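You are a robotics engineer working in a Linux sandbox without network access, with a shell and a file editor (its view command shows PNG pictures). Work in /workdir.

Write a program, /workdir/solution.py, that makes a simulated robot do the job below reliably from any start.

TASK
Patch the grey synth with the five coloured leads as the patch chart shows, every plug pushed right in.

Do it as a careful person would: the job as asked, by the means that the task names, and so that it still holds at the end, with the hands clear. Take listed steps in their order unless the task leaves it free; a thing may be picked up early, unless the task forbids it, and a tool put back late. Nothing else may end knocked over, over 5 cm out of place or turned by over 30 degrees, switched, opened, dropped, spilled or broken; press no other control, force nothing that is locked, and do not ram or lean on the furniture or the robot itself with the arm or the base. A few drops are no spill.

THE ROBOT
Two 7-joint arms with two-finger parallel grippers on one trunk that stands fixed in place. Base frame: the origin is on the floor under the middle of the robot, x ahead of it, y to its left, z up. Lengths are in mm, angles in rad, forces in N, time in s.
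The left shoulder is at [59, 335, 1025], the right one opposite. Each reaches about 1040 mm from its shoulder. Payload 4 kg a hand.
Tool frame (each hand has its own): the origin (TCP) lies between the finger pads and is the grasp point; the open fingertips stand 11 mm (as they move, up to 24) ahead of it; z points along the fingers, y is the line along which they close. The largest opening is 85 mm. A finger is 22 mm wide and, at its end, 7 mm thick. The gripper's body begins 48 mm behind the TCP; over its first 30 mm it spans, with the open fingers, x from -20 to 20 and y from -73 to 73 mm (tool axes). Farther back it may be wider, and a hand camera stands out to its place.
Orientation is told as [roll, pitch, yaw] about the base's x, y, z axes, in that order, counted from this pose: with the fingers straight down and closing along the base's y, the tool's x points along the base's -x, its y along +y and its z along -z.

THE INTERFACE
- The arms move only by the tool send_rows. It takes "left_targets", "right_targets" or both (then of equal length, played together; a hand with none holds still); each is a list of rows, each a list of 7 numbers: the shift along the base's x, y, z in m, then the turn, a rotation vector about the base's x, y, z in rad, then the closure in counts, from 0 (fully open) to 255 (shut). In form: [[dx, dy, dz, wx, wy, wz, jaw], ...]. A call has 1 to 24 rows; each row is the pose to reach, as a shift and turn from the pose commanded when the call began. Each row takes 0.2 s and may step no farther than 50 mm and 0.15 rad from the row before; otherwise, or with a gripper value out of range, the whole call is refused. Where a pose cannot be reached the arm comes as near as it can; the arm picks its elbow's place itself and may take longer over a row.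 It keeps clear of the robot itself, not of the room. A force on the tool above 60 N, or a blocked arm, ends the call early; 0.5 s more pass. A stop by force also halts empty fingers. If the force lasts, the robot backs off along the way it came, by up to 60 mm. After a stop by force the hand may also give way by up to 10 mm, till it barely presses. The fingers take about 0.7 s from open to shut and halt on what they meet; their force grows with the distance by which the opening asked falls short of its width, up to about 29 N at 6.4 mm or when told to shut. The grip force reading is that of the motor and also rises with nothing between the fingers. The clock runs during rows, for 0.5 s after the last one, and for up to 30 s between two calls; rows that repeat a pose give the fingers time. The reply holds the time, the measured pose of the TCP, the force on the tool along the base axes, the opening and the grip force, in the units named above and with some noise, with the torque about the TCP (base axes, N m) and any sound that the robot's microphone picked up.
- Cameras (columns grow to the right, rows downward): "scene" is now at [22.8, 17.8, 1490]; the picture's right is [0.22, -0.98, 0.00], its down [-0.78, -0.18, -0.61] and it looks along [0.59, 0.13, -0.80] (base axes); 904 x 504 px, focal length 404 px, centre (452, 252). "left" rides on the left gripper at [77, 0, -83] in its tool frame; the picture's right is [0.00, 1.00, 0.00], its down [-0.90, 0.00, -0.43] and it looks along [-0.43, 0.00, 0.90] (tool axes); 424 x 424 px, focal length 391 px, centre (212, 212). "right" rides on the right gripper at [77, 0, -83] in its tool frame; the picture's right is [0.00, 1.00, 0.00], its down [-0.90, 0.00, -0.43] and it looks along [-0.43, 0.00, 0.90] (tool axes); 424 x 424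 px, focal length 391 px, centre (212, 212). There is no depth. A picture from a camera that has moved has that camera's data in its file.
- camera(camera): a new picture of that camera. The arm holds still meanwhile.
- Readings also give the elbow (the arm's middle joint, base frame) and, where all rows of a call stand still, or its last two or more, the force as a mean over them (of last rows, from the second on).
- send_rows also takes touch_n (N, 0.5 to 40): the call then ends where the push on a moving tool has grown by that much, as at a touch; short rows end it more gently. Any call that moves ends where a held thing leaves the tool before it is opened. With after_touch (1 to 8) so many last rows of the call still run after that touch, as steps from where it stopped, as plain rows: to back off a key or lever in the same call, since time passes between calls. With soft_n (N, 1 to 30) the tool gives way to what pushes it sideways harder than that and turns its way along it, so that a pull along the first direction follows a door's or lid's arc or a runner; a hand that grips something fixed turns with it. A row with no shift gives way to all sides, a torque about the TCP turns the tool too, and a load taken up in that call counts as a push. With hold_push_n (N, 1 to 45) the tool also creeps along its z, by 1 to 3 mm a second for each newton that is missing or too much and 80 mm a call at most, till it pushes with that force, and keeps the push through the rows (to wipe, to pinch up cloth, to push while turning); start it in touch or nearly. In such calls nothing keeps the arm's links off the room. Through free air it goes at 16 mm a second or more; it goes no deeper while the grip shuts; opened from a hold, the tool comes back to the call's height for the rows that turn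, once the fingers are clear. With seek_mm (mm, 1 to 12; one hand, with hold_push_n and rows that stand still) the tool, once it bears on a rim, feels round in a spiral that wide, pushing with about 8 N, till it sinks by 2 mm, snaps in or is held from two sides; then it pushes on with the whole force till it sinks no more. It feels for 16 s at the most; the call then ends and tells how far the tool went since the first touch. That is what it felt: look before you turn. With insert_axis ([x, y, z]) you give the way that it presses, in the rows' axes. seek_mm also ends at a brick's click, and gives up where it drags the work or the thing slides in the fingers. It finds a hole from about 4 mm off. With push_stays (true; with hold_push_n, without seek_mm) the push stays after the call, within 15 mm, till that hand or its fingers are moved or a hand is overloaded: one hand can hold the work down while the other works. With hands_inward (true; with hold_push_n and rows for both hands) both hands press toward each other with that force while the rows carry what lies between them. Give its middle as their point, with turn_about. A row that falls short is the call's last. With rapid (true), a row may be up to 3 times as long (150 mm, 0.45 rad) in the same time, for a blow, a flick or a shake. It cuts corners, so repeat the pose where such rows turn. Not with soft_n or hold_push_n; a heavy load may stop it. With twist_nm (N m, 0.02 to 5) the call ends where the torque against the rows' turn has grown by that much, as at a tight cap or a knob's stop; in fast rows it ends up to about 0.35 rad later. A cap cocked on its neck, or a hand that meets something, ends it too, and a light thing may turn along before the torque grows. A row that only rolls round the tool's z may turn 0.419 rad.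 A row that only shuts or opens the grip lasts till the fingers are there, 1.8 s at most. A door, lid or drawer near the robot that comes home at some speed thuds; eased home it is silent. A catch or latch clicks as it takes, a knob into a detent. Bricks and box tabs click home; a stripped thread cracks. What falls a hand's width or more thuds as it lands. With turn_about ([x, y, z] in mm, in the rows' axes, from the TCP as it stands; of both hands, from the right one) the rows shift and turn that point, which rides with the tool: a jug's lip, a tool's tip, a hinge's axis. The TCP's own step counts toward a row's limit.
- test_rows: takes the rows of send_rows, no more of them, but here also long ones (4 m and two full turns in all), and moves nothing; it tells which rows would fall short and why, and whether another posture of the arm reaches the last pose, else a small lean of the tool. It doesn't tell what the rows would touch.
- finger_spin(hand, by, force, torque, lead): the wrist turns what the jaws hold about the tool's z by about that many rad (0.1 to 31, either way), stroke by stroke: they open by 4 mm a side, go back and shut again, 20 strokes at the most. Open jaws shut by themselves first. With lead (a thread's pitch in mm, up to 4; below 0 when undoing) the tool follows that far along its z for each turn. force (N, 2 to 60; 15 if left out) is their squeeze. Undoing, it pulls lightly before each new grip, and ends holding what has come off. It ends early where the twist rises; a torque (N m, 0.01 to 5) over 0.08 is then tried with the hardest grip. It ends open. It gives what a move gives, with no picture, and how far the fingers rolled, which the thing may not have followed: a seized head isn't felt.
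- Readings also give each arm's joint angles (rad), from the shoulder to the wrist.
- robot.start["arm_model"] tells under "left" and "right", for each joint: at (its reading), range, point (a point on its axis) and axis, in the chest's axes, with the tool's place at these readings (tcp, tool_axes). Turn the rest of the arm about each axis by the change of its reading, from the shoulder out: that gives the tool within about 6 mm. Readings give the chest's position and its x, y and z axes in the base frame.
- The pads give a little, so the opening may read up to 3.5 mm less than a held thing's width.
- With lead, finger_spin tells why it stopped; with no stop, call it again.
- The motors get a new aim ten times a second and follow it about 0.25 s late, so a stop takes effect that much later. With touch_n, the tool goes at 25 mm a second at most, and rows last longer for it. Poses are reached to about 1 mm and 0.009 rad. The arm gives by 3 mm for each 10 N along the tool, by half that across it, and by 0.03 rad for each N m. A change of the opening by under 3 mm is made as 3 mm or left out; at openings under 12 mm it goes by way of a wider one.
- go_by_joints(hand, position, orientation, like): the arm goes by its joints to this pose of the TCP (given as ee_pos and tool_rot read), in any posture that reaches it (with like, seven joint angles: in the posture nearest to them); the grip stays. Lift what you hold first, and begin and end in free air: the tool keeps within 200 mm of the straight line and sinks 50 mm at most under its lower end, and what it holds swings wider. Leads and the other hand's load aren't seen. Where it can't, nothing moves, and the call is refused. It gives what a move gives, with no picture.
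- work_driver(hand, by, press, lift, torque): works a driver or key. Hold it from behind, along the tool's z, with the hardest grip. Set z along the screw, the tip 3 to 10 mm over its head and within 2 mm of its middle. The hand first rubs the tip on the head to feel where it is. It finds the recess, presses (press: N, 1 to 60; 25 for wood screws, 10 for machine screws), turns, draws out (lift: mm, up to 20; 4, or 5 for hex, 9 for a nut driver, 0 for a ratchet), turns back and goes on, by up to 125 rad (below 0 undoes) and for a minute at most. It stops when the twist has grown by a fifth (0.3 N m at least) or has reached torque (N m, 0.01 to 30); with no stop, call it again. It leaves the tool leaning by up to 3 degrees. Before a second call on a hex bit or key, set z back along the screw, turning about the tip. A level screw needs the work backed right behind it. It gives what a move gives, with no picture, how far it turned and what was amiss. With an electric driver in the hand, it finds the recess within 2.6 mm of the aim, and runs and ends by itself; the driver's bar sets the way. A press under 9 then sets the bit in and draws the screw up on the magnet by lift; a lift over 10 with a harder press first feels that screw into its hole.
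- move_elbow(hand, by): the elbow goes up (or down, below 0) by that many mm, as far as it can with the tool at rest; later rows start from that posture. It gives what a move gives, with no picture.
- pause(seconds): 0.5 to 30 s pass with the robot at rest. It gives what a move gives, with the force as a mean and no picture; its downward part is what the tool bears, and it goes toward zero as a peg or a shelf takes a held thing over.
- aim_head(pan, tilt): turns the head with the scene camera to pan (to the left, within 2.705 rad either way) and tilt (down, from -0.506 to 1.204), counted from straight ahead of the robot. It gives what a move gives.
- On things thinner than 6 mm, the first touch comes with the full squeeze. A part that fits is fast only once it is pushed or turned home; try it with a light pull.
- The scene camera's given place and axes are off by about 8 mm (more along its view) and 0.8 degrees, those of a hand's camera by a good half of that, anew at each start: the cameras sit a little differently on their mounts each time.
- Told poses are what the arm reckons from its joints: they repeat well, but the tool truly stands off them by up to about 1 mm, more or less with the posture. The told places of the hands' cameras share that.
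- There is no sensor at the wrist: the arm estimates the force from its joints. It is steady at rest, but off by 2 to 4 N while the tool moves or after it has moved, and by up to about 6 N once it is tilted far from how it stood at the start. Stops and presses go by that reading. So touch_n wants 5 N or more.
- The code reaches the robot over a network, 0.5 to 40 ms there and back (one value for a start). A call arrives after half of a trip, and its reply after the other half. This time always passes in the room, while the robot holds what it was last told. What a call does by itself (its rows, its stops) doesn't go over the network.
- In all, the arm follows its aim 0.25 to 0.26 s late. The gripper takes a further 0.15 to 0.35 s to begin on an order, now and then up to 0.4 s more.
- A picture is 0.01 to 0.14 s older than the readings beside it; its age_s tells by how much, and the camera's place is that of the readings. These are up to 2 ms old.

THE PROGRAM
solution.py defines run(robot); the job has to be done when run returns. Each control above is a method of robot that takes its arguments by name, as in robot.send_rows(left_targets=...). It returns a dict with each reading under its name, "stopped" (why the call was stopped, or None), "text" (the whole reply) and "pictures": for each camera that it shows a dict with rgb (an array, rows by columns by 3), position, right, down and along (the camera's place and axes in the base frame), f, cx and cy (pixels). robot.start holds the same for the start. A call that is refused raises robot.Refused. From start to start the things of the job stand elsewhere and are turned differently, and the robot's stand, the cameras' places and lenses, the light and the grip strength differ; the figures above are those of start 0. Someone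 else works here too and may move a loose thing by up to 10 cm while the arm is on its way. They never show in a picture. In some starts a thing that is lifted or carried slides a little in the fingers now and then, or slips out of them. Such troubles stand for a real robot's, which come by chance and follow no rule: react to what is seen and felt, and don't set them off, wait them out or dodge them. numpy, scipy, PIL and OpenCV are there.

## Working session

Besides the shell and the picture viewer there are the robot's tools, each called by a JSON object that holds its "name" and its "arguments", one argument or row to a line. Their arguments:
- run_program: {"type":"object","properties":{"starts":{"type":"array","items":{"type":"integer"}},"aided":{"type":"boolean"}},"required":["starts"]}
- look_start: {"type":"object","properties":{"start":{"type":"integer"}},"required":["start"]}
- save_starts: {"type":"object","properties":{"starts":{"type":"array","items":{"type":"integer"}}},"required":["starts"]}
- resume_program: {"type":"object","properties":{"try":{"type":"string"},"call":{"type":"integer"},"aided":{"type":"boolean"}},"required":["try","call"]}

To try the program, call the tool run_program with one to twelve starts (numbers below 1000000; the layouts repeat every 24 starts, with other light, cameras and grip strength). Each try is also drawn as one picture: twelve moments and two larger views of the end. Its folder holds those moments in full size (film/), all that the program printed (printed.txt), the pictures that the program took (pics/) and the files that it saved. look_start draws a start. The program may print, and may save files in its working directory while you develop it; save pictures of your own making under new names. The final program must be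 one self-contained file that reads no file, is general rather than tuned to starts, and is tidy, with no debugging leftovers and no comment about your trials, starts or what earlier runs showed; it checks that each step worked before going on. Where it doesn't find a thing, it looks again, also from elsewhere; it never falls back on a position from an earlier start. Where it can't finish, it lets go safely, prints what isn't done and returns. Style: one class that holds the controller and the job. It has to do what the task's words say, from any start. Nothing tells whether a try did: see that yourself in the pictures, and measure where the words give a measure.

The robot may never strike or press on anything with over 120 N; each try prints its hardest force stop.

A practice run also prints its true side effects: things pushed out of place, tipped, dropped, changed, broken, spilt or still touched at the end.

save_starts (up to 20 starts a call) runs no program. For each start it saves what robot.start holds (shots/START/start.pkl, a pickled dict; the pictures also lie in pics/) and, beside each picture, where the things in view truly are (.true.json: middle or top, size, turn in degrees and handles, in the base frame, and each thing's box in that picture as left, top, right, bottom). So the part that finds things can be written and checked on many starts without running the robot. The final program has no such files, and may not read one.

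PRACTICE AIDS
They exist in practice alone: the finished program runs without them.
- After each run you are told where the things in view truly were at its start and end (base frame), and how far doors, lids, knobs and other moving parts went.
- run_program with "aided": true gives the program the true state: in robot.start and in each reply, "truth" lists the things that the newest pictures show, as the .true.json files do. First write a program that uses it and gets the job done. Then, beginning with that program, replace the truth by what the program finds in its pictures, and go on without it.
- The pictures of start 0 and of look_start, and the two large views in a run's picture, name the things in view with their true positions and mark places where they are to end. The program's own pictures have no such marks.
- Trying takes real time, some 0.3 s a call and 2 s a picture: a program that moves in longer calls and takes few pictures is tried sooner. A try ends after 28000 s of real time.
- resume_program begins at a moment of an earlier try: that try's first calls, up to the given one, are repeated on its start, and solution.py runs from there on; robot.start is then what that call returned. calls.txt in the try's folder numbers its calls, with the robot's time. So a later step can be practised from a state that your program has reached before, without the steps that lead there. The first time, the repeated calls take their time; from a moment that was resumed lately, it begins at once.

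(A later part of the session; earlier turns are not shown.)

```bash
cd /workdir && cat src/f_act.py
```

```text
    # ------------------------------------------------------------------ handling a plug

    def look_closely(self, grasp, way, point):
        """Maps the table afresh from over a grasp, with the arm ready to take a point of the tool along a way."""
        station = (*grasp[:2], TABLE + 230, grasp[3], 0.35)
        if not self.reaches(camera_pose(*station)):
            station = (max(grasp[0], 450), np.clip(grasp[1], -130, self.wall - 70), TABLE + 230, 0, 0.2)
        self.draw_map(*self.look_from(station, then=[grasp, *(shifted(pose, -point) for pose in way)]), fresh=0.35)

    def grip(self, grasp, jaw):
        """Comes down on a grasp pose and shuts the fingers. Gives their opening; None if something is in the way."""
        self.set_jaw(jaw)
        over = grasp + np.r_[20 * UP, 0, 0, 0]
        if not self.travel(np.r_[over[:2], self.pose()[2], over[3:]], over, step=20, rest=2):
            return None
        self.settle(over)
        before = self.force()
        arrived = self.travel(grasp, step=6, rest=2)
        self.note('down', self.pose() - grasp, self.force() - before)
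        if not arrived or (self.force() - before)[2] > 6 or self.pose()[2] > grasp[2] + 1.8:
            return None
        self.set_jaw(SHUT)
        return self.set_jaw(SHUT)

    def let_go(self):
        """Opens the fingers a little and leaves the way they point, till the hand is high over everything."""
        if self.jaw == SHUT:
            self.set_jaw(FOR_PLUG)
            self.set_jaw(FOR_PLUG)
        for _ in range(3):
            here = self.pose()
            away = here + np.r_[-self.tool()[1][:, 2] * np.clip(TABLE + 135 - here[2], 0, 110), 0, 0, 0]
            if self.travel(away, np.r_[away[:2], max(here[2], TABLE + 190), here[3], 0, here[5]], step=25):
                return

    def carry(self, *stops, point=TCP):
        """Like travel, but slowly and minding the force, lest something that has caught shift the synth."""
        for index, stop in enumerate(stops, 1):
            self.travel(stop, point=point, step=15, rest=2 * (index == len(stops)), touch_n=SNAG_FORCE)
            if (self.state['stopped'] or self.state['left_grip_width'] < 1
                    or np.linalg.norm((self.pose(point) - stop)[:3]) > 6):
                self.note('   stalled', self.force(), self.state['left_grip_width'])
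                return False
        return True

    def lifting(self, start):
        """The poses by which a lead is lifted from a hand pose till it hangs free in front of the synth."""
        u, d, _ = self.local(start[:3])
        top = self.at([u, max(d, 100), HANG_HEIGHT])
        top[:2] = max(top[0], 450), np.clip(top[1], -80, self.wall - 70)
        return [np.r_[start[:2], TABLE + CARRY_HEIGHT, start[3:]], np.r_[top, 0, 0, HANG_TILT]]

    def in_front(self, jack):
        """The pose of a plug's tip from which the hand looks at a jack."""
        return self.facing(JACKS[jack, 0], 55, CARRY_HEIGHT + 10, 0.42)

    def way_to(self, jack, start, landing):
        """The poses of a plug's tip from the table to the front of a jack.

        With a landing path the whole lead is lifted, and draped over the others so that its second plug lies free.
        """
        way = self.lifting(start)
        return [*(way + landing if landing else way[:1]), self.in_front(jack)]

    def transfer(self, plug, grasp, jack, landing):
        """Takes a plug from the table to a jack and pushes it home; if that fails, puts it back."""
        width = self.grip(grasp, FOR_PLUG)
        self.note('shut', width)
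        if width is None or abs(width - 2 * PLUG_RADIUS) > 2:
            return False
        hold = held(plug.pose, self.pose())
        start = self.pose(hold.tip)
        if self.carry(*self.way_to(jack, start, landing), point=hold.tip) and self.insert(hold, jack):
            return True
        self.put_back(start, hold.tip)
        return False

    def put_back(self, start, tip):
        here = self.pose(tip)
        if self.state['left_grip_width'] < PLUG_RADIUS:
            return
        over = [np.r_[pose[:2], max(here[2], TABLE + CARRY_HEIGHT), pose[3:]] for pose in (here, start)]
        if np.linalg.norm(here[:2] - start[:2]) > 15:
            self.travel(*over, point=tip, step=15)
        self.travel(start + np.r_[20 * UP, 0, 0, 0], point=tip, step=15)
        self.carry(start + np.r_[4 * UP, 0, 0, 0], point=tip)

    def lean_at(self, jack):
        return lean_for(jack, frozenset(self.filled))

    def jack_axes(self, jack):
        """The directions into a jack, and to the right and up as the hand leans there."""
        return hand_axes(self.panel[2], self.lean_at(jack), 0) * [1, 1, -1]

    def jack_pose(self, jack, tilt, *offset):
        """The hand's pose, told for the pin's tip, at an offset along a jack's axes."""
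        place = self.at(JACKS[jack]) + np.median(self.offsets, 0) + self.jack_axes(jack) @ offset
        return np.r_[place, self.panel[2], self.lean_at(jack), tilt]

    def depth(self, tip, jack):
        return (self.pose(tip)[:3] - self.at(JACKS[jack])) @ ahead(self.panel[2])

    def rock(self, tip):
        """Rocks the pushing hand about the pin, which frees one that binds in its jack."""
        _, axes = self.tool()
        swings = np.sin(np.arange(1, 9) * np.pi / 4)
        turns = [*np.outer(0.07 * swings, axes[:, 1]), *np.outer(0.04 * swings, axes[:, 2]), np.zeros(3)]
        self.send([np.r_[0, 0, 0, turn] for turn in turns], turn_about=(axes @ tip - 8 * ahead(self.panel[2])).tolist())

    def push_home(self, tip, jack, pushed, unloaded):
        """Pushes a plug on from the depth commanded so far, and eases off. Tells whether it snapped in."""
        forward, _, up = self.jack_axes(jack).T
        way, snapped = forward + 0.08 * up, False
        for target in (max(pushed, 12), 19, 19, 22, 22, 25, 25, 28):
            if target == pushed > 12:
                self.rock(tip)
            else:
                self.nudge((target - pushed) * way, step=PUSH_STEP)
            pushed, depth = target, self.depth(tip, jack)
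            self.note(' push', pushed, (self.pose(tip)[:3] - self.at(JACKS[jack])) @ self.jack_axes(jack), self.force() - unloaded, 'SNAP' * self.heard('snap'))
            snapped = self.heard('snap') and depth > PIN_LENGTH - 6
            if snapped or not 7.3 < depth < PIN_LENGTH + 2.5 or (unloaded - self.force()) @ forward > PUSH_FORCE:
                break
        self.nudge((depth + 1 - pushed) * way, step=4)
        return snapped

    def feel_for(self, hold, jack):
        """Probes till the pin enters a jack. Gives the force before that and the pin's offset; None if it doesn't."""
        forward, _, up = self.jack_axes(jack).T
        for right, high in PROBES:
            aim = self.jack_pose(jack, hold.tilt, -4, right, high)
            self.travel(aim, point=hold.tip, step=3, rest=2)
            if self.state['left_grip_width'] < PLUG_RADIUS or not self.settle(aim, hold.tip):
                self.note('   unsettled', self.pose(hold.tip) - aim)
                return None
            unloaded = self.force()
            self.nudge(11 * forward)
            self.note(' probe', right, high, round(hold.tilt, 2), (self.pose(hold.tip)[:3] - self.at(JACKS[jack])) @ self.jack_axes(jack), self.force() - unloaded, 'roll', round(aim[4], 2))
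            if (depth := self.depth(hold.tip, jack)) > 3.3:
                return unloaded, self.pose(hold.tip)[:3] - self.at(JACKS[jack]) - depth * forward + SAG * up
            self.nudge(-11 * forward, step=4)
        return None

    def insert(self, hold, jack):
        """From in front of a jack, pushes the plug home; else ends there again.

        If the pin jams in the mouth, the hand sweeps any cord down from the jack and tilts for a dip of the plug.
        """
        forward, _, up = self.jack_axes(jack).T
        level, dips, sweep = hold.tilt, list(DIPS), [(-12, 0, 0)]
        while dips:
            hold.tilt = level + dips.pop(0)
            self.checked = self.follow_panel(self.look())
            over = self.jack_pose(jack, hold.tilt, -14, 0, CARRY_HEIGHT + 5 - JACKS[jack, 2])
            if not self.checked:
                return False
            entered = (self.carry(over, *(self.jack_pose(jack, hold.tilt, *offset) for offset in sweep), point=hold.tip)
                       and self.feel_for(hold, jack))
            if entered:
                unloaded, offset = entered
                if self.push_home(hold.tip, jack, 7, unloaded):
                    self.offsets.append(offset)
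                    return True
                shift = offset - np.median(self.offsets, 0)
                hold.tip, sweep = hold.tip - shift @ self.tool()[1], [(-6, 0, 15), (-6, 0, -14), (-6, 0, 0)]
                dips.sort(key=lambda dip: abs(dip - shift @ up / PIN_LENGTH))
            self.nudge(-max(self.depth(hold.tip, jack) + 14, 0) * forward, step=4)
            if not (self.travel(over, self.in_front(jack), point=hold.tip, step=12, rest=3) and entered):
                break
        self.checked = False
        return False

    def grip_at_jack(self, jack, out=0.0, then=()):
        """Grips a plug that stands in a jack, that far out. Gives its tip and tilt in the hand; None if it has none."""
        grip = next(iter(self.grips_at(jack, self.filled)), None)
        if grip is None:
            raise RuntimeError(f'the {self.filled[jack]} plug cannot be got at')
        high, over, on = (self.jack_pose(jack, grip[0], PIN_LENGTH - out, 0, height) for height in (150, 50, 0))
        hold, self.jaw = SimpleNamespace(tip=tip_in(grip), tilt=grip[0]), FOR_PLUG
        if not (self.fly(*(shifted(pose, -hold.tip) for pose in (high, on, *then)))
                and self.travel(over, point=hold.tip, step=25) and self.carry(on, point=hold.tip)):
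            return None
        hold.unloaded = self.force()
        self.set_jaw(SHUT)
        return hold if abs(self.set_jaw(SHUT) - 2 * PLUG_RADIUS) < 2 else None

    def press_in(self, jack, out):
        if hold := self.grip_at_jack(jack, out):
            self.push_home(hold.tip, jack, PIN_LENGTH - out, hold.unloaded)
        self.let_go()

    def unplug(self, jack, then):
        """Draws a plug out of its jack and clear of the others. Tells whether the hand has it there."""
        hold, forward, popped = self.grip_at_jack(jack, then=then), ahead(self.panel[2]), self.popped
        if hold is None:
            return False
        self.checked = False
        for _ in range(8):
            self.nudge(-3 * forward)
            self.note(' pull', self.depth(hold.tip, jack), self.force() - hold.unloaded)
            if (self.force() - hold.unloaded) @ forward > PUSH_FORCE:
                self.nudge((PIN_LENGTH - self.depth(hold.tip, jack) + 7) * forward)
                return False
        self.popped = popped
        del self.filled[jack]
        return self.carry(self.jack_pose(jack, hold.tilt, -18, 0, 60), point=hold.tip)

    def lay_out(self, colour):
        """Takes a lead whose plugs the fingers can't get at by its cord or from its jack, and lays it where they can."""
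        self.setbacks[colour] += 1
        seated = [jack for jack in self.patch[colour] if jack in self.filled]
        self.note('==', colour, 'lay', seated)
        if seated:
            way = [self.lifting(self.in_front(*seated))[1], *self.lane_for(colour, GRIPS[0][0])]
            holding = self.unplug(*seated, way)
        elif (grasp := self.pinch_for(colour)) is not None:
            way = [*self.lifting(grasp), *self.lane_for(colour, grasp[5])]
            self.attempts.append((colour, grasp))
            self.look_closely(grasp, way, FINGERTIP)
            closer = self.pinch_for(colour, near=grasp)
            self.note('pinch at', self.uv(grasp[[0, 1, 3]]), closer is not None and self.uv(closer[[0, 1, 3]]))
            holding = closer is not None and (self.grip(closer, FOR_CORD) or 0) > 0.9
            way[0] = self.lifting(self.pose(FINGERTIP))[0]
            self.note('pinch', self.state['left_grip_width'])
        else:
            return
        if holding:
            self.note('lane', self.local(way[-2][:3]).round(), self.local(way[-1][:3]).round())
            self.carry(*way, point=FINGERTIP)
        self.let_go()

    # ------------------------------------------------------------------ the job

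    def check_panel(self):
        """Sees that the synth is in place and its plugs are in, more strictly after the pop of one coming out."""
        places = np.array([-110, 0, 125])
        views = self.look_from(*[self.panel_station(u, self.panel[2]) for u in places])
        if not self.follow_panel(*views):
            self.find_panel()
            return
        empty = {jack for view in views for _, jack, _ in self.sight_jacks(view)}
        self.filled = {jack: colour for jack, colour in self.filled.items() if jack not in empty}
        outs = {jack: self.stands_out(views[np.abs(places - JACKS[jack, 0]).argmin()], jack) for jack in self.filled}
        self.note('inspect', *(f'{self.filled[jack][0]}{jack}:{out:.1f}' for jack, out in outs.items()))
        self.checked, limit, self.popped = True, 2.5 if self.popped else 6, False
        for jack, out in outs.items():
            if out > limit:
                self.press_in(jack, out)
                self.checked = False

    def place(self, plug, jack, landing):
        """Takes a plug to its jack, if a close look bears out that the fingers have room for it."""
        self.note('==', plug.colour, jack, self.uv(plug.pose), 'room', round(self.room_at(plug)), 'landing', landing and self.local(landing[0][:3]).round())
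        grips = self.grips_at(jack, self.filled)
        grasp = self.grasp_for(plug.pose, grips)
        hold = held(plug.pose, grasp)
        way = self.way_to(jack, shifted(grasp, hold.tip), landing)
        self.look_closely(grasp, [*way, self.jack_pose(jack, hold.tilt, PIN_LENGTH, 0, 0)], hold.tip)
        found = [other for other in self.ready_plugs(plug.colour, grips)
                 if np.linalg.norm((other.pose - plug.pose)[:2]) < 12]
        self.note('close', [(self.uv(other.pose), round(other.score, 2), round(self.room_at(other))) for other in self.loose_plugs(plug.colour)], len(found))
        self.attempts.append((plug.colour, plug.pose))
        if found:
            if self.transfer(found[0], self.grasp_for(found[0].pose, grips), jack, landing):
                self.filled[jack] = plug.colour
                self.checked &= len(self.filled) < 2 * len(COLOURS)
            self.let_go()

    def next_step(self):
        """The lead to deal with next, its jack and, if both its plugs are loose, the path that lays down the other."""
        for colour in COLOURS:
            if len(empty := self.empty_jacks(colour)) == 1:
                return colour, *empty, None
        return self.plan([colour for colour in COLOURS if self.empty_jacks(colour)])

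    def patch_all(self):
        self.clear_the_stage()
        self.patch = self.find_patch(self.find_panel())
        self.note('panel', self.panel, self.mount, len(self.sightings), 'wall', round(self.wall), 'edge', round(self.edge), self.patch)
        searches = 0
        for _ in range(ROUNDS):
            if self.popped or not self.checked:
                self.check_panel()
            elif len(self.filled) == 2 * len(COLOURS):
                return
            elif not self.survey(*SURVEYS[searches % len(SURVEYS)]):
                self.note('no jacks seen')
                self.checked, searches = False, searches + 1
            else:
                colour, jack, landing = self.next_step()
                if plugs := self.ready_plugs(colour, self.grips_at(jack, self.filled)):
                    self.place(plugs[0], jack, landing)
                    searches = 0
                else:
                    if searches or self.loose_plugs(colour):
                        self.lay_out(colour)
                    searches += 1
        raise RuntimeError('too many attempts failed')

    def run(self):
        try:
            self.patch_all()
        except (RuntimeError, self.robot.Refused) as trouble:
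            open_leads = [colour for colour in COLOURS if list(self.filled.values()).count(colour) < 2]
            print(f'Not done: {trouble}. Leads not patched: {", ".join(open_leads) or "none"}.')
        self.let_go()
        self.fly(HOME)


def run(robot):
    Patcher(robot).run()
```

```bash
cd /workdir && cat src/c_see.py src/d_map.py src/z_dbg.py; cat mk.sh lg.sh seg.sh
```

```text
    # ------------------------------------------------------------------ pictures

    def look(self, camera='left'):
        """A new picture, with its colour cast taken out."""
        picture = self.robot.camera(camera=camera)['pictures'][camera]
        rgb = np.asarray(picture['rgb'], np.float32)
        grey = rgb.mean(2)
        neutral = (grey > 40) & (grey < 235) & (np.ptp(rgb, axis=2) < 0.25 * grey)
        if neutral.sum() > 500:
            rgb = rgb / np.median(rgb[neutral] / grey[neutral][:, None], 0)
        return SimpleNamespace(
            rgb=cv2.GaussianBlur(rgb, (0, 0), 0.6), on_hand=camera == 'left', tool=self.tool(),
            place=np.array(picture['position'], float), f=picture['f'],
            axes=np.array([picture['right'], picture['down'], picture['along']], float).T,
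            centre=np.array([picture['cx'], picture['cy']]) - 0.5)

    def look_from(self, *stations, then=()):
        """Pictures with the hand's camera at each station (x, y, z, yaw, tilt), ready for the poses to follow."""
        self.jaw, views = OPEN, []
        for station in stations:
            self.fly(camera_pose(*station), *then)
            views.append(self.look())
        return views

    def project(self, view, points):
        seen = (points - view.place) @ view.axes
        if view.on_hand:
            seen = (seen - self.mount[:3]) @ Rotation.from_rotvec(self.mount[3:]).as_matrix()
        return view.centre + view.f * seen[..., :2] / np.maximum(seen[..., 2:], 1)

    # ------------------------------------------------------------------ the synth

    def at(self, places):
        """Base coordinates of places (u, d, h)."""
        x, y, yaw = self.panel
        return [x, y, TABLE] + np.asarray(places, float) @ [ahead(yaw - np.pi / 2), -ahead(yaw), UP]

    def local(self, points):
        """The places (u, d, h) of points in base coordinates."""
        x, y, yaw = self.panel
        return (np.asarray(points, float) - [x, y, TABLE]) @ np.transpose([ahead(yaw - np.pi / 2), -ahead(yaw), UP])

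    def best_pose(self, view, parts, poses):
        """The pose (x, y, yaw) at which a model fits a view best, and its score.

        Each part is a set of points (ahead, left, height), an image and the weight of its mean at these points.
        """
        scores = np.concatenate([
            sum(weight * sample(image, self.project(view, placed(points + TABLE * UP, some))).mean(1)
                for points, image, weight in parts)
            for some in np.array_split(poses, 1 + len(poses) // 10000)])
        return poses[scores.argmax()], scores.max()

    def match_synth(self, view, poses):
        """Fits a grey box with brown cheeks to a view, starting from the best of the poses given."""
        red, green, blue = cv2.split(view.rgb)
        warm = (red - blue) / (red + blue + 20)
        brown = np.clip(warm / 0.2, 0, 1) * np.clip((red - green) / (red + green + 20) / 0.08, 0, 1)
        cheeks = np.r_[grid(np.linspace(5, 90, 7), (-154, 154), [100]), grid([-1], (-154, 154), np.linspace(10, 90, 7))]
        beside = np.r_[grid((15, 45, 80), (-140, 140), [97]), grid([0], (-140, 140), (20, 50, 80))]
        lid = grid((8, 30, 88), np.linspace(-135, 135, 10), [97])
        parts = (cheeks, brown, 1), (beside, brown, -0.7), (lid, np.clip(-warm / 0.06, -1, 1), 0.4)
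        rough, _ = self.best_pose(view, parts, poses)
        return self.best_pose(view, parts, rough + grid(span(16, 2), span(8, 1), span(0.1, 0.01)))

    def read_chart(self, view):
        """Which jacks the chart's drawing of the panel joins by each colour; None if it doesn't read clearly."""
        def drawn(places):
            down = CHART_SCALE * (JACKS[0, 2] - places[:, 2])
            return np.c_[-down * np.sin(CHART_LEAN), -CHART_SCALE * places[:, 0], CHART_HEIGHT - down * np.cos(CHART_LEAN)]
        fits, _, saturation = tints(view.rgb)
        grey = view.rgb.mean(2)
        light = grey / cv2.medianBlur(np.clip(grey, 1, 255).astype(np.uint8), 41)
        marked = np.maximum.reduce([*fits.values(), np.clip(2.2 - 2.5 * light, 0, 1)])
        bluish = np.clip((view.rgb[..., 2] - view.rgb[..., 0]) / (grey + 10) / 0.15, 0, 1) * (1 - marked)
        dots = np.concatenate([JACKS + [u, 0, h] for u, h in ((0, 0), (3, 0), (-3, 0), (0, 3), (0, -3))])
        band, paper = grid((-138, -104, 124, 138), [0], (68, 82)), grid((-138, -124, 104, 140), [0], (30, 44))
        parts = ((drawn(dots), marked, 1), (drawn(JACKS + [19, 0, 0]), marked, -0.5),
                 (drawn(band), bluish, 0.4), (drawn(paper), bluish, -0.4))
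        rough, _ = self.best_pose(view, parts, grid(np.arange(780, 1060, 8), np.arange(-100, 480, 6), span(0.42, 0.06)))
        pose, score = self.best_pose(view, parts, rough + grid(span(12, 2), span(6, 1), span(0.06, 0.015)))
        pixels = self.project(view, placed(drawn(dots) + TABLE * UP, pose)[0])
        fits['white'] = np.clip(2.5 * light - 1.6, 0, 1) * (saturation < 0.2)
        patch = {}
        for colour, fit in fits.items():
            rows = sample(fit, pixels).reshape(-1, 2, len(JACKS) // 2).mean(0)
            second, first = np.sort(rows)[:, -2:].T
            if score < 0.7 or (first < 0.4).any() or (second > first / 2).any():
                return None
            patch[colour] = (int(rows[0].argmax()), int(rows[1].argmax()) + len(JACKS) // 2)
        self.chart = pose
        return patch if len(set(sum(patch.values(), ()))) == 2 * len(patch) else None

    def find_patch(self, overview):
        """Reads the chart until two pictures agree."""
        self.chart = self.panel + [220, 0, 0]
        readings = [self.read_chart(overview)]
        for aside, back in ((0, 330), (-70, 340), (70, 340), (-140, 360), (140, 360), (0, 300)):
            station = (self.chart[0] - back, min(self.chart[1] + aside, self.wall - 120), TABLE + 430, 0, 1.05)
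            patch = self.read_chart(*self.look_from(station))
            if patch and patch in readings:
                return patch
            readings.append(patch)
        raise RuntimeError('the chart could not be read')

    def find_edges(self, view):
        """The x of the bright table's front edge and the y of its left one, where the wall is."""
        def darkest_step(xs, ys, axis, inward):
            points = grid(xs, ys, [TABLE]).reshape(len(xs), len(ys), 3)
            inside, outside = (sample(light, self.project(view, points + way * np.array(inward))) for way in (1, -1))
            return np.median(inside - outside, 1 - axis).argmax()
        light = np.log(view.rgb.mean(2) + 5)
        xs, ys = np.arange(250, self.panel[0] - 150, 2), np.arange(self.panel[1] + 200, 700, 2)
        front = xs[darkest_step(xs, self.panel[1] + span(220, 10), 0, (7, 0, 0))]
        return np.array([front, ys[darkest_step(front + np.arange(20, 400, 10), ys, 1, (0, -7, 0))]])

    def plugs_shown(self, view):
        """The filled jacks where a view shows the plug; white is too like the panel to be told."""
        fits, barrel = tints(view.rgb)[0], grid([0], (6, 14, 22), [0])
        return {jack for jack, colour in self.filled.items() if colour in fits
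                and sample(fits[colour], self.project(view, self.at(JACKS[jack] + barrel))).mean() > 0.6}

    def sight_jacks(self, view, reach=4):
        """Sightings of the empty jacks that show within reach of where they are expected."""
        across, step = span(7 + reach, 0.25), 0.25
        patch = grid(across, [0], across)
        ring = np.clip((np.hypot(*np.meshgrid(span(7, step), span(7, step))) - 5.5) / 0.8 + 0.5, 0, 1)
        grey, found = view.rgb.mean(2), []
        for jack in set(range(len(JACKS))) - self.plugs_shown(view):
            pixels = self.project(view, self.at(JACKS[jack] + patch))
            if pixels.min() < 0 or pixels.max() > len(grey) - 1:
                continue
            fit = cv2.matchTemplate(sample(grey, pixels).reshape(len(across), -1), ring.astype(np.float32),
                                    cv2.TM_CCOEFF_NORMED)
            best = np.unravel_index(fit.argmax(), fit.shape)
            if fit.max() > 0.7 and 0 < min(best) and max(best) < len(fit) - 1:
                u, h = np.array(ndimage.center_of_mass(np.maximum(fit - fit.max() + 0.04, 0))) * step - reach
                found.append((view, jack, self.project(view, self.at(JACKS[jack] + [u, 0, h]))))
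        return found

    def fit_panel(self):
        """Fits the panel's pose and the camera's seat to all sightings. Gives the usual miss in pixels."""
        def misses(values):
            self.panel, self.mount = values[:3], values[3:]
            jacks = self.at(JACKS)
            return np.concatenate([self.project(view, jacks[jack]) - pixel for view, jack, pixel in self.sightings]
                                  + [self.mount / ([8] * 3 + [0.016] * 3)])
        fit = least_squares(misses, np.r_[self.panel, self.mount], loss='soft_l1',
                            x_scale=[1, 1, 0.005] + [1] * 3 + [0.005] * 3)
        return np.median(np.abs(misses(fit.x)))

    def follow_panel(self, *views):
        """Takes up small shifts of the synth. Tells whether its jacks and plugs are still about where they were."""
        sightings, before = [sighting for view in views for sighting in self.sight_jacks(view, 7)], self.panel

        def misses(panel):
            self.panel = panel
            jacks = self.at(JACKS)
            return np.concatenate([self.project(view, jacks[jack]) - pixel for view, jack, pixel in sightings]
                                  + [(panel - before) / [4, 4, 0.01]])
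        fit = least_squares(misses, before, loss='soft_l1', x_scale=[1, 1, 0.005])
        miss = np.median(np.abs(misses(fit.x)))
        self.note('   follow', len(sightings), round(miss, 2), (self.panel - before) * [1, 1, 100])
        return miss < 1.5 and len(sightings) + sum(len(self.plugs_shown(view)) for view in views) > len(views)

    def panel_station(self, u, yaw):
        """A station from which the hand's camera sees a part of the panel as squarely as the arm allows."""
        stations = [(*self.at([u, d, 215]), yaw, tilt) for d, tilt in ((110, 0.78), (90, 0.67), (70, 0.55))]
        return next((station for station in stations if self.reaches(camera_pose(*station))), stations[-1])

    def find_panel(self):
        """Finds the synth with the head camera, then measures its jacks with the hand's. Gives the head's view."""
        anywhere = grid(np.arange(480, 880, 10), np.arange(-200, 520, 5), span(0.7, 0.07))
        for pan, hand_y in ((0.25, 340), (0.05, 340), (0.4, -100)):
            self.fly(np.array([360, hand_y, 1120, 0, 0, 0]))
            self.state = self.robot.aim_head(pan=pan, tilt=0.85)
            overview = self.look('scene')
            self.panel, score = self.match_synth(overview, anywhere)
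            if score < 0.5:
                continue
            rough, corner = self.panel, self.find_edges(overview)
            self.edge, self.wall = corner
            view, = self.look_from((*self.at([0, 150, 340]), rough[2], 0.78))
            self.panel, _ = self.match_synth(view, rough + grid(span(40, 4), span(40, 3), span(0.16, 0.02)))
            self.sightings = self.sight_jacks(view, 9)
            if len(self.sightings) < 2:
                continue
            self.fit_panel()
            for view in self.look_from(*[self.panel_station(u, self.panel[2] / 2 + turn)
                                         for u, turn in ((-70, 0), (0, -0.5), (0, 0.5), (70, 0))]):
                self.sightings += self.sight_jacks(view, 7)
                miss = self.fit_panel()
            if miss < 1 and len(self.sightings) > 7:
                self.edge, self.wall = corner + (self.panel - rough)[:2]
                return overview
        raise RuntimeError('the synth was not found')

    def stands_out(self, view, jack):
        """How far the back of a plug's barrel shows out from where it is when right in; zero if it doesn't show."""
        colour, shifts, aside = self.filled[jack], span(12, 0.1), 4.7
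        image = np.log(view.rgb.mean(2) + 5) if colour == 'white' else tints(view.rgb)[0][colour]
        back, outward = self.at(JACKS[jack] + [0, BARREL_FRONT - BARREL_BACK, 0]), -ahead(self.panel[2])
        side = np.cross(outward, back - view.place)
        rim = np.sqrt(PLUG_RADIUS ** 2 - aside ** 2) * abs((back - view.place) @ outward) / np.linalg.norm(side)
        edges = grid(rim + shifts, np.outer((-1, 1), aside + span(0.5, 0.5)).ravel())
        profile = sample(image, self.project(view, back + edges @ [outward, side / np.linalg.norm(side)]))
        fall = -ndimage.gaussian_filter1d(profile.reshape(len(shifts), -1).mean(1), 5, order=1, mode='nearest')
        return shifts[fall.argmax()] if fall.max() > 0.004 else 0.0

    # ------------------------------------------------------------------ the leads on the table

    def read_map(self, layer, points):
        return sample(layer, points[..., :2] - self.map.corner)

    def draw_map(self, view, fresh=0.0):
        """Enters a view in the map where no view has looked more steeply down, and in a cone fresh wide."""
        pixels = self.project(view, self.map.points).astype(np.float32)
        rows, columns = (np.indices(view.rgb.shape[:2]) - view.centre[::-1, None, None]) / view.f
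        clear = np.uint8((rows < 0.09) | (np.abs(columns) < 0.3))
        hidden = [grid((-161, 161), (3, -102), (0, 102))]
        hidden += [JACKS[jack] + grid((-8, 8), (0, 42), (-8, 8)) for jack in self.filled]
        for box in hidden:
            cv2.fillConvexPoly(clear, cv2.convexHull(np.int32(self.project(view, self.at(box)).round())), 0)
        seen = cv2.remap(clear, pixels, None, cv2.INTER_NEAREST) > 0
        rgb = cv2.remap(view.rgb, pixels, None, cv2.INTER_LINEAR, borderMode=cv2.BORDER_REPLICATE)
        layers, hue, saturation = tints(rgb)
        layers['white'] = np.clip(3 - 10 * saturation, 0, 1) * bright_strips(
            rgb.mean(2), np.maximum.reduce([*layers.values()]), seen & (self.map.points[..., 0] > self.edge + 12))
        tan = np.uint8((saturation > 0.3) & (np.abs(hue - 28) < 13) & seen & (self.map.points[..., 0] > self.edge + 25))
        layers['foreign'] = cv2.dilate(cv2.erode(tan, np.ones((7, 7))), np.ones((35, 35)))
        slant = np.linalg.norm(self.map.points[..., :2] - view.place[:2], axis=2) / (view.place[2] - TABLE)
        better = seen & (slant < np.maximum(self.map.slant, fresh))
        self.map.slant[better] = slant[better]
        for name, layer in layers.items():
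            self.map.layers.setdefault(name, np.zeros(seen.shape, np.float32))[better] = layer[better]

    def survey(self, apart, out, height):
        """Maps the table round the synth, a pixel to the mm. Tells whether the synth is where it was."""
        corner = np.round(self.panel[:2]) - [400, 450]
        x, y = np.meshgrid(np.arange(620) + corner[0], np.arange(900) + corner[1])
        self.map = SimpleNamespace(corner=corner, layers={}, slant=np.full(x.shape, np.inf),
                                   points=np.dstack([x, y, np.full(x.shape, TABLE + PLUG_RADIUS)]))
        places = self.at([(-apart, out, height), (0, out + 30, height), (apart, out, height)])
        places[:, 1] = np.clip(places[:, 1], -150, self.wall - 110)
        views = self.look_from(*[(*place, 0, 0.52) for place in places[::1 if self.pose()[1] > self.panel[1] else -1]])
        for view in views:
            self.draw_map(view)
        return any(self.sight_jacks(view) or len(self.plugs_shown(view)) > 1 for view in views)

    def match_plug(self, colour, poses):
        """How well a plug of that colour fits the map at each pose (x, y, yaw)."""
        barrel = grid(np.linspace(-15.5, 11.5, 10), (-4.5, -2, 0, 2, 4.5))
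        tail = grid(np.arange(-40, -18, 3), [0])
        sides = grid(np.linspace(-15, 11, 8), (-7.5, 7.5))
        ends = np.r_[grid((14.5, 17, 21), (-4.5, -3, 3, 4.5)), grid((-19, -23, -27), (-6, 6))]
        return sum(weight * self.read_map(self.map.layers[colour], placed(points, poses)).mean(1)
                   for points, weight in ((barrel, 0.75), (tail, 0.25), (sides, -0.4), (ends, -0.6)))

    def loose_plugs(self, colour):
        """The plugs of that colour that the map shows on the table."""
        thick = cv2.blur(self.map.layers[colour], (9, 9)) > 0.7
        thick &= cv2.blur(self.map.layers[colour], (35, 35)) < 0.62
        spots = self.map.points[::2, ::2, :2][thick[::2, ::2]]
        if not len(spots):
            return []
        poses = np.array([(x, y, yaw) for x, y in spots for yaw in np.arange(0, 2 * np.pi, np.pi / 15)])
        scores = np.concatenate([self.match_plug(colour, some) for some in np.array_split(poses, 1 + len(poses) // 9999)])
        plugs = []
        while len(plugs) < 2 - list(self.filled.values()).count(colour) and scores.max() > 0.35:
            pose = poses[scores.argmax()]
            for size in (1, 0.25):
                trials = pose + size * grid(span(3, 1), span(3, 1), span(0.16, 0.04))
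                fits = self.match_plug(colour, trials)
                pose = trials[fits.argmax()]
            along, aside = relative(poses, pose)
            scores[(np.abs(along) < 25) & (np.abs(aside) < 9)] = 0
            if fits.max() > 0.5:
                plugs.append(SimpleNamespace(colour=colour, pose=pose, score=fits.max()))
        return plugs

    def mapped_points(self, colour):
        """The x and y of points on the lead of that colour."""
        mask = cv2.morphologyEx(np.uint8(self.map.layers[colour] > 0.45), cv2.MORPH_OPEN, np.ones((2, 2)))
        _, labels, stats, _ = cv2.connectedComponentsWithStats(mask)
        solid = (mask > 0) & (stats[labels, cv2.CC_STAT_AREA] > 30) & (self.map.points[..., 0] > self.edge + 10)
        return self.map.points[::2, ::2, :2][solid[::2, ::2]]

    def cord_pieces(self, colour):
        """Poses (x, y, yaw) on straight pieces of the cord of that colour, each in one of its two directions."""
        line, sides = grid(span(12, 3), [0]), grid(span(12, 4), (-4.5, 4.5))
        spots = self.mapped_points(colour)
        poses = np.array([(x, y, yaw) for x, y in spots for yaw in span(np.pi / 2, np.pi / 30)[1:]]).reshape(-1, 3)
        fits = sum(weight * self.read_map(self.map.layers[colour], placed(points, poses)).mean(1)
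                   for points, weight in ((line, 1), (sides, -1)))
        pieces = []
        while fits.max(initial=0) > 0.55:
            pieces.append(poses[fits.argmax()])
            fits[np.linalg.norm(poses[:, :2] - pieces[-1][:2], axis=1) < 7] = 0
        return pieces


import pickle as _pk, time as _tm, traceback as _tb
np.set_printoptions(precision=2, suppress=True, linewidth=220, legacy='1.25')
class _Robot:
    def __init__(s, r): s.r = r; s.start = r.start; s.Refused = r.Refused; s.n = 0; s.log = open('log.txt', 'w'); s.rec = []; s.truth = {}; s.state = None; s.t0 = _tm.time()
    def __getattr__(s, k):
        f = getattr(s.r, k)
        def g(**kw):
            r = f(**kw); s.n += 1
            if k == 'move_elbow': print('   [%d] elbow' % s.n, s.state and s.state['left_elbow'], r['left_elbow'], np.subtract(r['left_ee_pos'], s.state['left_ee_pos']) if s.state else '', r['text'][:0], file=s.log, flush=True)
            if k == 'go_by_joints':
                d = np.array(r['left_joint angles']) - kw['like']
                if np.abs(d).max() > 0.15: print('   [%d] JOINTS OFF' % s.n, np.array(kw['like']), d, file=s.log, flush=True)
            extra = [l[:130] for l in r['text'].split('\n') if l != 'heard: snap' and any(w in l for w in ('heard', 'leant', 'short', 'block', 'left the', 'slid', 'could not'))]
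            if extra or r.get('stopped'): print('   [%d]' % s.n, (r.get('stopped') or '')[:110], extra, file=s.log, flush=True)
            if 'left_ee_pos' in r: s.state = {a: b for a, b in r.items() if a not in ('pictures', 'truth')}
            if k == 'camera':
                s.truth = r.get('truth') or []
                s.rec.append(dict(n=s.n, cam=kw['camera'], pic={a: b for a, b in r['pictures'][kw['camera']].items() if a != 'rgb'}, truth=s.truth, state=s.state))
            return r
        return g
class _Dbg(Patcher):
    def note(s, *a): print('[%d]' % s.robot.n, *a, file=s.robot.log, flush=True)
    def uv(s, p): return (*s.local([*p[:2], 0])[:2].round().astype(int).tolist(), round(np.degrees(nearest_turn(p[2] - s.panel[2], 0))))
    def next_step(s):
        s.note('loose', ' '.join(c[0].upper() + str(s.uv(p.pose)) for c in COLOURS for p in s.loose_plugs(c)))
        col = {'red': (255, 0, 0), 'green': (0, 255, 0), 'blue': (60, 60, 255), 'yellow': (255, 255, 0), 'white': (255, 255, 255), 'foreign': (90, 0, 90)}
        V = sum(s.map.layers[k][..., None] * np.array(col[k]) for k in col) + (s.map.slant < 9)[..., None] * 40
        cv2.imwrite('map%03d.png' % s.robot.n, np.clip(V, 0, 255).astype(np.uint8).transpose(1, 0, 2)[::-1, ::-1, ::-1])
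        t = _tm.process_time(); r = Patcher.next_step(s); s.note('plan cost time', round(_tm.process_time() - t, 1)); return r
    def look(s, camera='left'):
        v = Patcher.look(s, camera); s.robot.rec[-1].update(panel=s.panel, mount=s.mount, filled=dict(s.filled), jaw=s.jaw, wall=s.wall, edge=s.edge)
        if s.jaw == SHUT and 0:
            p, R = s.tool()
            for t in s.robot.truth:
                if t['name'].endswith('plug') and np.linalg.norm(t['centre'] - p) < 35: s.note('   true in hand', R.T @ (t['centre'] - p), t['yaw'], t['tilt'])
        return v
    def send(s, rows, **k):
        a, A = s.tool(); want = s.foresee(s.posture(), [(a + 1000 * np.array(r[:3]), Rotation.from_rotvec(r[3:6]).as_matrix() @ A) for r in rows])[-1, 0] if len(rows) > 4 and 'turn_about' not in k else None
        Patcher.send(s, rows, **k)
        if want is not None and not s.state['stopped'] and np.abs(s.posture()[0] - want).max() > 0.3: s.note('   MISPREDICTED', want, s.posture()[0])
    def travel(s, *a, **k):
        ok = Patcher.travel(s, *a, **k)
        if not ok and (s.state['stopped'] or k.get('rest', 1)): s.note('   NOT ARRIVED', np.array(a[-1]), s.pose(k.get('point', TCP)), np.array(s.state['left_joint angles']), s.state['left_elbow'])
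        s.elbow = max(getattr(s, 'elbow', -999), s.state['left_elbow'][1] - s.wall) if s.chart is not None else -999
        return ok
def run(robot):
    r = _Robot(robot); p = _Dbg(r)
    try: p.run()
    except Exception: _tb.print_exc(file=r.log); print('EXC')
    p.note('end', p.state['time_s'], 'real', round(_tm.time() - r.t0), 'elbow', round(p.elbow), len(p.filled)); print('filled', len(p.filled), 'time', p.state['time_s'], 'attempts', len(p.attempts))
    _pk.dump(r.rec, open('rec.pkl', 'wb'))
cd /workdir; if [ "$1" = final ]; then cat src/[a-y]_*.py > solution.py; else cat src/*.py > solution.py; fi; python3 -m pyflakes solution.py 2>/dev/null; python3 -c "import solution"
# usage: lg.sh RUN [starts...]  short digest
r=$1; shift
for s in "$@"; do echo "#### $r $s"; grep -v -E " push|down|plan cost|loose|close|shut 1[12]|follow| probe 0.0 0.0 0.[23][69] . *[456]|\] elbow|posture| pull|MISPRED|JOINTS OFF| probe 0.0 0.0 0.2[5-7] . *[456]" runs/${r}_start$s/log.txt | sed -e "s/{'red.*//" -e 's/  */ /g' -e 's/left hand out of reach, approached as far as the arm can/REACH/' -e 's/ (1 is at the shoulder)//' -e 's/the force on the tool changed by as much as was asked; the commanded pose now l.*/TOUCH/' -e 's/landing None//' -e 's/landing \[ */L[/' -e 's/ 360.\]/]/' | cut -c1-${W:-150} | head -${H:-40}; done
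# usage: seg.sh RUN_startN from to
awk -v a=$2 -v b=$3 '{ if (match($0,/\[[0-9]+\]/)) n=substr($0,RSTART+1,RLENGTH-2)+0; if (n>=a && n<=b) print }' runs/$1/log.txt | grep -v -E "plan cost|posture|took" | cut -c1-${4:-210}
```

```bash
cd /workdir && ls; ls runs 2>/dev/null | tail -30; cat ed.py mp.py mock.py t_post.py
```

```text
ba0.py
ba1.py
base.py
e1.py
e2.py
e3.py
e4.py
e4d.py
ed.py
exp.py
hands.py
inhand.py
lay.py
lg.sh
map999.png
maps.py
maps2.py
mk.sh
mkexp.py
mo.py
mock.py
mont.py
mp.py
pics
pushes.py
pushes2.py
rec.py
runs
seg.sh
shots
sol_keep.py
solution.py
src
src_016
src_018
src_020
start0
syn.py
t_ch.py
t_ch0.py
t_col.py
t_drag.py
t_first.py
t_hand.py
t_ik.py
t_ik2.py
t_insp.py
t_insp2.py
t_map.py
t_plan.py
t_plug.py
t_post.py
t_reach.py
t_reach2.py
t_ready.py
t_syn.py
t_touch.py
t_wall.py
t_white.py
trail.py
v
016_start6
016_start7
016_start8
016_start9
017_start1
017_start14
017_start19
017_start22
017_start3
018_start0
018_start12
018_start16
018_start2
018_start21
018_start22
018_start8
018_start9
019_start21
020_start12
020_start13
020_start16
020_start17
020_start18
020_start19
020_start2
020_start20
020_start21
020_start23
020_start4
020_start8
def edit(f,*pairs):
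    s=open('/workdir/src/'+f).read()
    for a,b in pairs:
        if isinstance(a,tuple):
            i=s.index(a[0]); j=s.index(a[1],i) if a[1] else len(s); s=s[:i]+b+s[j:]
        else:
            assert s.count(a)==1,(f,a,s.count(a)); s=s.replace(a,b)
    open('/workdir/src/'+f,'w').write(s)
import cv2,numpy as np,sys,re
ims=[]
for a in sys.argv[2:]:
    run,n=a.split(':'); im=cv2.imread(f'runs/{run[:3]}_start{run[4:]}/map{int(n):03d}.png')[150:600,130:830]
    cv2.putText(im,a,(3,16),0,0.6,(255,255,0),1); im[-1]=im[:,-1]=128; ims.append(cv2.resize(im,None,fx=0.7,fy=0.7,interpolation=cv2.INTER_AREA))
c=int(sys.argv[1]); ims+=[ims[0]*0]*(-len(ims)%c)
cv2.imwrite('v/a.png',np.vstack([np.hstack(ims[i:i+c]) for i in range(0,len(ims),c)]))
import pickle,glob,re,sys,time,io,numpy as np,rec,t_plan,solution
from solution import *
START=pickle.load(open('shots/0/start.pkl','rb'))
class Mock:
    class Refused(Exception): pass
    def __init__(s,p): s.p=p; s.start=START; s.n=0; s.log=io.StringIO(); s.gbj=0; s.worst=999
    def set(s,q):
        p=s.p; j,_,tcp,tool=p.arm(q); st=dict(p.state)
        st.update({'left_joint angles':q[0].tolist(),'left_ee_pos':tcp[0],'left_tool_rot':Rotation.from_matrix(tool[0]*[-1,1,-1]).as_euler('xyz'),'left_elbow':j[0,3].round().tolist(),'stopped':None,'text':'','left_grip_width':12}); s.n+=1; return st
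    def send_rows(s,left_targets,**k):
        p=s.p; a,A=p.tool(); c=p.foresee(p.posture(),[(a+1000*np.array(r[:3]),Rotation.from_rotvec(r[3:6]).as_matrix()@A) for r in left_targets]); s.worst=min(s.worst,p.margins(c).min()); return s.set(c[-1])
    def go_by_joints(s,hand,position,orientation,like):
        s.gbj+=1; return s.set(s.p.foresee(np.array([like]),[(np.array(position),Rotation.from_euler('xyz',orientation).as_matrix()*[-1,1,-1])]*4)[-1])
def layouts(only=()):
    best={}
    for f in sorted(glob.glob('runs/01[2-9]*/rec.pkl')+glob.glob('runs/0[2-9]*/rec.pkl')):
        if glob.glob(f.replace('rec.pkl','map*.png')) and 'resum' not in f: best.setdefault(int(re.findall(r'start(\d+)',f)[0])%24,[]).append(f.split('/')[1])
    for s in sorted(best):
        if only and str(s) not in only: continue
        for run in best[s][::-1]:
            R=rec.load(run); n=min(int(re.findall(r'map(\d+)',f)[0]) for f in glob.glob(f'runs/{run}/map*.png')); ns=[k for k in R if k<=n][-3:]
            if len(ns)==3 and not R[ns[-1]]['filled']: break
        o=sys.stdout; sys.stdout=io.StringIO(); p=t_plan.build(R,ns); sys.stdout=o
        del p.look_from; p.robot=Mock(p); p.look=lambda *a:None
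        p.state=p.robot.go_by_joints('left',HOME[:3],Rotation.from_matrix(hand_axes(*HOME[3:])*[-1,1,-1]).as_euler('xyz'),HOME_POSTURE)
        yield s,p
from mock import *
for s,p in layouts(sys.argv[1:]):
    t=time.time(); bad=[]; res=[]
    def go(name,pose,*then):
        ok=p.fly(pose,*then); e=p.ease(p.posture(),tool_frames([pose,*then]))[0] if then else 99
        if then and e<20:
            F=tool_frames([pose,*then]); c=p.foresee(p.posture(),F)[:,0]; m=p.margins(c); w=200*np.abs(c[:,5]); k=np.minimum(m,w).argmin(); el=p.arm(c[k:k+1])[0][0,3]
            name+=' %s@%d/%d z%d t%.1f'%('J6' if w[k]<m[k] else 'wall' if abs(p.wall-75-el[1]-m[k])<1 else 'head' if abs(np.hypot(*el[:2])-170-m[k])<1 else 'lim',k,len(F),F[k][0][2],np.arccos(-F[k][1][2,2]))
        ok2=p.travel(*then) if then and ok else True
        if then: res.append(round(e))
        if not ok or not ok2 or e<15: bad.append(f'{name} {int(ok)}{int(ok2)} {e:.0f}')
    go('park',np.array([360,340,1120,0,0,0.]))
    go('v0',camera_pose(*p.at([0,150,340]),p.panel[2],.78))
    for u,turn in ((-70,0),(0,-.5),(0,.5),(70,0)): go('v',camera_pose(*p.at([u,110,215]),p.panel[2]/2+turn,.78))
    go('chart',camera_pose(p.panel[0]-110,p.panel[1],TABLE+430,0,1.05))
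    def survey():
        pl=p.at([(-190,90,370),(0,120,370),(190,90,370)]); pl[:,1]=np.clip(pl[:,1],-150,p.wall-110)
        for x in pl[::1 if p.pose()[1]>p.panel[1] else -1]: go('sv',camera_pose(*x,0,.52))
    def move(name,pose,jack,landing):
        grasp=p.grasp_for(pose,p.grips_at(jack,p.filled))
        if grasp is None: pass; return
        tip=held(pose,grasp).tip; start=shifted(grasp,tip); way=p.lifting(start); way=way+landing if landing else way[:1]
        way=[start,*way,p.facing(JACKS[jack,0],50,105,float(os.environ.get('FT',.61))),p.jack_pose(jack,grasp[5],-14,0,105-JACKS[jack,2]),p.jack_pose(jack,grasp[5],14,0,0)]
        st=(*pose[:2],TABLE+230,nearest_turn(pose[2]),.35)
        if not p.reaches(camera_pose(*st)): st=(max(pose[0],450),np.clip(pose[1],-130,p.wall-70),TABLE+230,0,.2)
        go(name,camera_pose(*st),*[shifted(w,-tip) for w in way]); p.jaw=0; p.let_go()
    import os
    for c in ('white','green','blue','red','yellow'):
        plugs=p.loose_plugs(c); a,b=p.patch[c][::-1]
        L=sorted([l for l in p.landings(c,a) if (p.local([*l[0][:2],0])[0]>JACKS[a,0])==(JACKS[b,0]>JACKS[a,0])],key=lambda l:l[1])
        if not plugs or not L: bad.append((c,'none')); p.filled.update({a:c,b:c}); continue
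        survey(); move(c+'1',plugs[0].pose,a,L[0][2]); p.filled[a]=c
        survey(); move(c+'2',L[0][0],b,None); p.filled[b]=c
    for u in (-110,0,125): go('insp',camera_pose(*p.at([u,110,215]),p.panel[2],.78))
    print(s,p.panel.round(1),round(p.wall),'gbj',p.robot.gbj,'worst',round(p.robot.worst),'|'.join(map(str,bad)))
```

```bash
cd /workdir && W=190 H=130 sh lg.sh 020 8
```

```text
#### 020 8
[23] panel [700.18 153.51 -0.22] [ 1.81 -2.14 -5.88 -0. 0. -0. ] 43 wall 542 edge 390 
[30] == blue 3 (198, 73, -3) room 32 L[199. 105.]
[63] == blue 11 (160, 188, -91) room 33 
[96] == green 10 (-230, 67, -13) room 35 L[204. 105.]
[132] == green 5 (172, 186, -91) room 44 
[163] == yellow lay []
[165] pinch at (118, 193, 13) (82, 201, -5)
[170] pinch 1.9
[170] lane [ 60. 150. 340.] [320. 150. 14.]
[185] == yellow 7 (143, 135, 76) room 57 L[104. 105.]
[220] == yellow 4 (60, 171, -72) room 22 
[264] == red 9 (-113, 145, 16) room 33 L[-223. 105.]
[300] == red 0 (-181, 189, 93) room 100 
[330] == white lay []
[332] pinch at (32, 218, 25) (4, 228, 1)
[339] pinch 2.9
[339] lane [ 60. 150. 340.] [320. 150. 14.]
[344] stalled [1. 0.7 1.9] 0.0
[353] == white 13 (138, 169, 75) room 66 L[-70. 105.]
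[389] == white lay [13]
 [398] ['heard: pop']
[403] lane [ 60. 150. 340.] [320. 150. 14.]
[417] inspect b3:-1.1 b11:-0.9 g10:-1.1 g5:-1.1 y7:-0.8 y4:-1.1 r9:-0.9 r0:-1.0
[420] NOT ARRIVED [428.7 -67.2 989.71 0. 0. 0.52] [545.9 35.4 857.8 -0.18 0. 0.74] [ 0.94 0.62 0.28 2.08 -0.89 -0.28 0.36] [210.0, 135.0, 1366.0]
[426] == white lay []
[433] == white lay []
[440] == white lay []
[447] == white lay []
[454] == white lay []
[460] == white lay []
[467] == white lay []
[474] == white lay []
[481] == white lay []
[487] == white lay []
[494] == white lay []
[501] == white lay []
[508] == white lay []
[514] == white lay []
[521] == white lay []
[528] == white lay []
[535] == white lay []
[541] == white lay []
[548] == white lay []
[555] == white lay []
[562] == white lay []
[568] == white lay []
[575] == white lay []
[582] == white lay []
[589] == white lay []
[595] == white lay []
[602] == white lay []
[609] == white lay []
[615] == white lay []
[621] == white lay []
[628] == white lay []
[635] == white lay []
[637] end 1186.1 real 966 elbow -131 8
```

```bash
cd /workdir && W=170 H=130 sh lg.sh 020 4
```

```text
#### 020 4
[22] panel [674.52 129.08 -0.07] [ 8.92 -4.04 -2.99 -0.01 -0. 0.01] 44 wall 477 edge 347 
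[29] == blue 3 (212, 115, 5) room 16 L[184. 105.]
[63] == blue 11 (164, 183, -101) room 83 
[96] == green 10 (-129, 142, 9) room 35 L[203. 105.]
[133] == green 5 (161, 189, -94) room 87 
[163] == yellow 4 (199, 6, 20) room 35 L[-181. 105.]
[198] == yellow 7 (-137, 191, 81) room 31 
[231] == red 9 (-88, 176, -4) room 22 L[-222. 105.]
[268] == red 0 (-180, 189, 94) room 100 
[298] == white lay []
[301] pinch at (-14, 206, -8) (-17, 222, -14)
[308] pinch 2.8
[308] lane [ 0. 180. 340.] [260. 180. 14.]
[322] == white 13 (69, 192, 67) room 45 L[-70. 105.]
[357] == white lay [13]
 [367] ['heard: pop']
[372] lane [ 60. 180. 340.] [320. 180. 14.]
[387] inspect b3:-1.1 b11:-0.5 g10:-0.9 g5:-1.1 y4:-0.7 y7:-0.4 r9:-0.9 r0:-0.9
[394] == white 13 (327, 179, -58) room 43 L[-71. 105.]
[431] == white lay [13]
 [441] ['heard: pop']
[446] lane [ 60. 180. 340.] [320. 180. 14.]
[461] inspect b3:-1.2 b11:-0.6 g10:-1.0 g5:-1.3 y4:-0.8 y7:-0.3 r9:-1.0 r0:-0.9
[468] == white 13 (322, 174, -50) room 54 L[-70. 105.]
[502] == white lay [13]
 [512] ['heard: pop']
[517] lane [ 60. 180. 340.] [320. 180. 14.]
[532] inspect b3:-0.8 b11:-0.2 g10:-0.7 g5:-1.1 y4:-0.5 y7:-0.7 r9:-0.7 r0:-1.0
[539] == white lay []
[541] pinch at (92, 202, -14) (99, 185, -32)
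[546] pinch 2.0
[546] lane [150. 210. 340.] [-110. 210. 14.]
[562] == white lay []
[565] pinch at (14, 179, 52) (25, 187, 52)
[572] pinch 2.5
[572] lane [ 60. 180. 340.] [320. 180. 14.]
[587] == white 13 (129, 159, 133) room 68 L[-70. 105.]
[622] == white 6 (-32, 182, 65) room 26 
[636] probe 0.0 0.0 0.27 [ 2.17 0.28 -1.05] [-8.4 2. 0.7] roll 0.0
[639] probe 0.0 2.0 0.27 [ 3.13 -0.21 3.29] [-7.4 1.3 3.7] roll 0.0
[644] probe -1.8 1.0 0.27 [ 2.22 -1.49 0.89] [-9.9 1.7 2.7] roll 0.0
[647] probe 1.8 1.0 0.27 [2.02 1.77 1.12] [-6.6 0.5 2.6] roll 0.0
[651] probe -1.8 -1.0 0.27 [ 2.42 -1.36 -1.04] [-5. 0.1 1.6] roll 0.0
[656] probe 1.8 -1.0 0.27 [ 2.19 2.16 -1.51] [-7.3 1.7 1.2] roll 0.0
[661] probe 0.0 -2.0 0.27 [ 2.12 -0.27 -2.01] [-6.8 0.7 4.4] roll 0.0
[666] probe -1.8 3.0 0.27 [ 4.1 -0.51 4.56] [-5.3 -1.2 2.5] roll 0.0
[678] unsettled [ 1.16 -0.66 1.1 -0. 0. 0. ]
[694] inspect b3:-1.0 b11:-0.6 g10:-0.8 g5:-1.2 y4:-0.8 y7:-0.3 r9:-0.8 r0:-0.8 w13:-0.4
[701] == white 6 (-31, 185, 62) room 26 
[719] probe 0.0 0.0 0.26 [ 2.19 -0.24 1.76] [-7.9 -1.1 4.6] roll 0.0
[724] probe 0.0 2.0 0.26 [ 2.91 -0.32 2.63] [-8.8 4.2 3.9] roll 0.0
[729] probe -1.8 1.0 0.26 [ 2.48 -2.4 1.06] [-7.4 1.5 2.2] roll 0.0
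[732] probe 1.8 1.0 0.26 [2.39 2.09 1.36] [-6.7 1.5 1.5] roll 0.0
[737] probe -1.8 -1.0 0.26 [ 2.42 -1.93 -0.31] [-6.6 2. 2. ] roll 0.0
[742] probe 1.8 -1.0 0.26 [ 2.65 1.78 -0.97] [-5.3 0.7 2.2] roll 0.0
[747] probe 0.0 -2.0 0.26 [ 2.88 -0.18 -0.91] [-7.8 0.8 2.1] roll 0.0
[752] probe -1.8 3.0 0.26 [ 4.31 -0.59 4.63] [-3.6 -0.5 1.9] roll 0.0
[765] probe 0.0 0.0 0.52 [ 5.62 -0.52 0.27] [-2.7 -0.9 -1.6] roll 0.0
[780] inspect b3:-0.9 b11:-0.6 g10:-0.7 g5:-1.3 y4:-0.7 y7:-0.5 r9:-0.9 r0:-0.9 w13:-3.3 w6:1.8
[783] end 1660.3 real 1454 elbow -119 10
```

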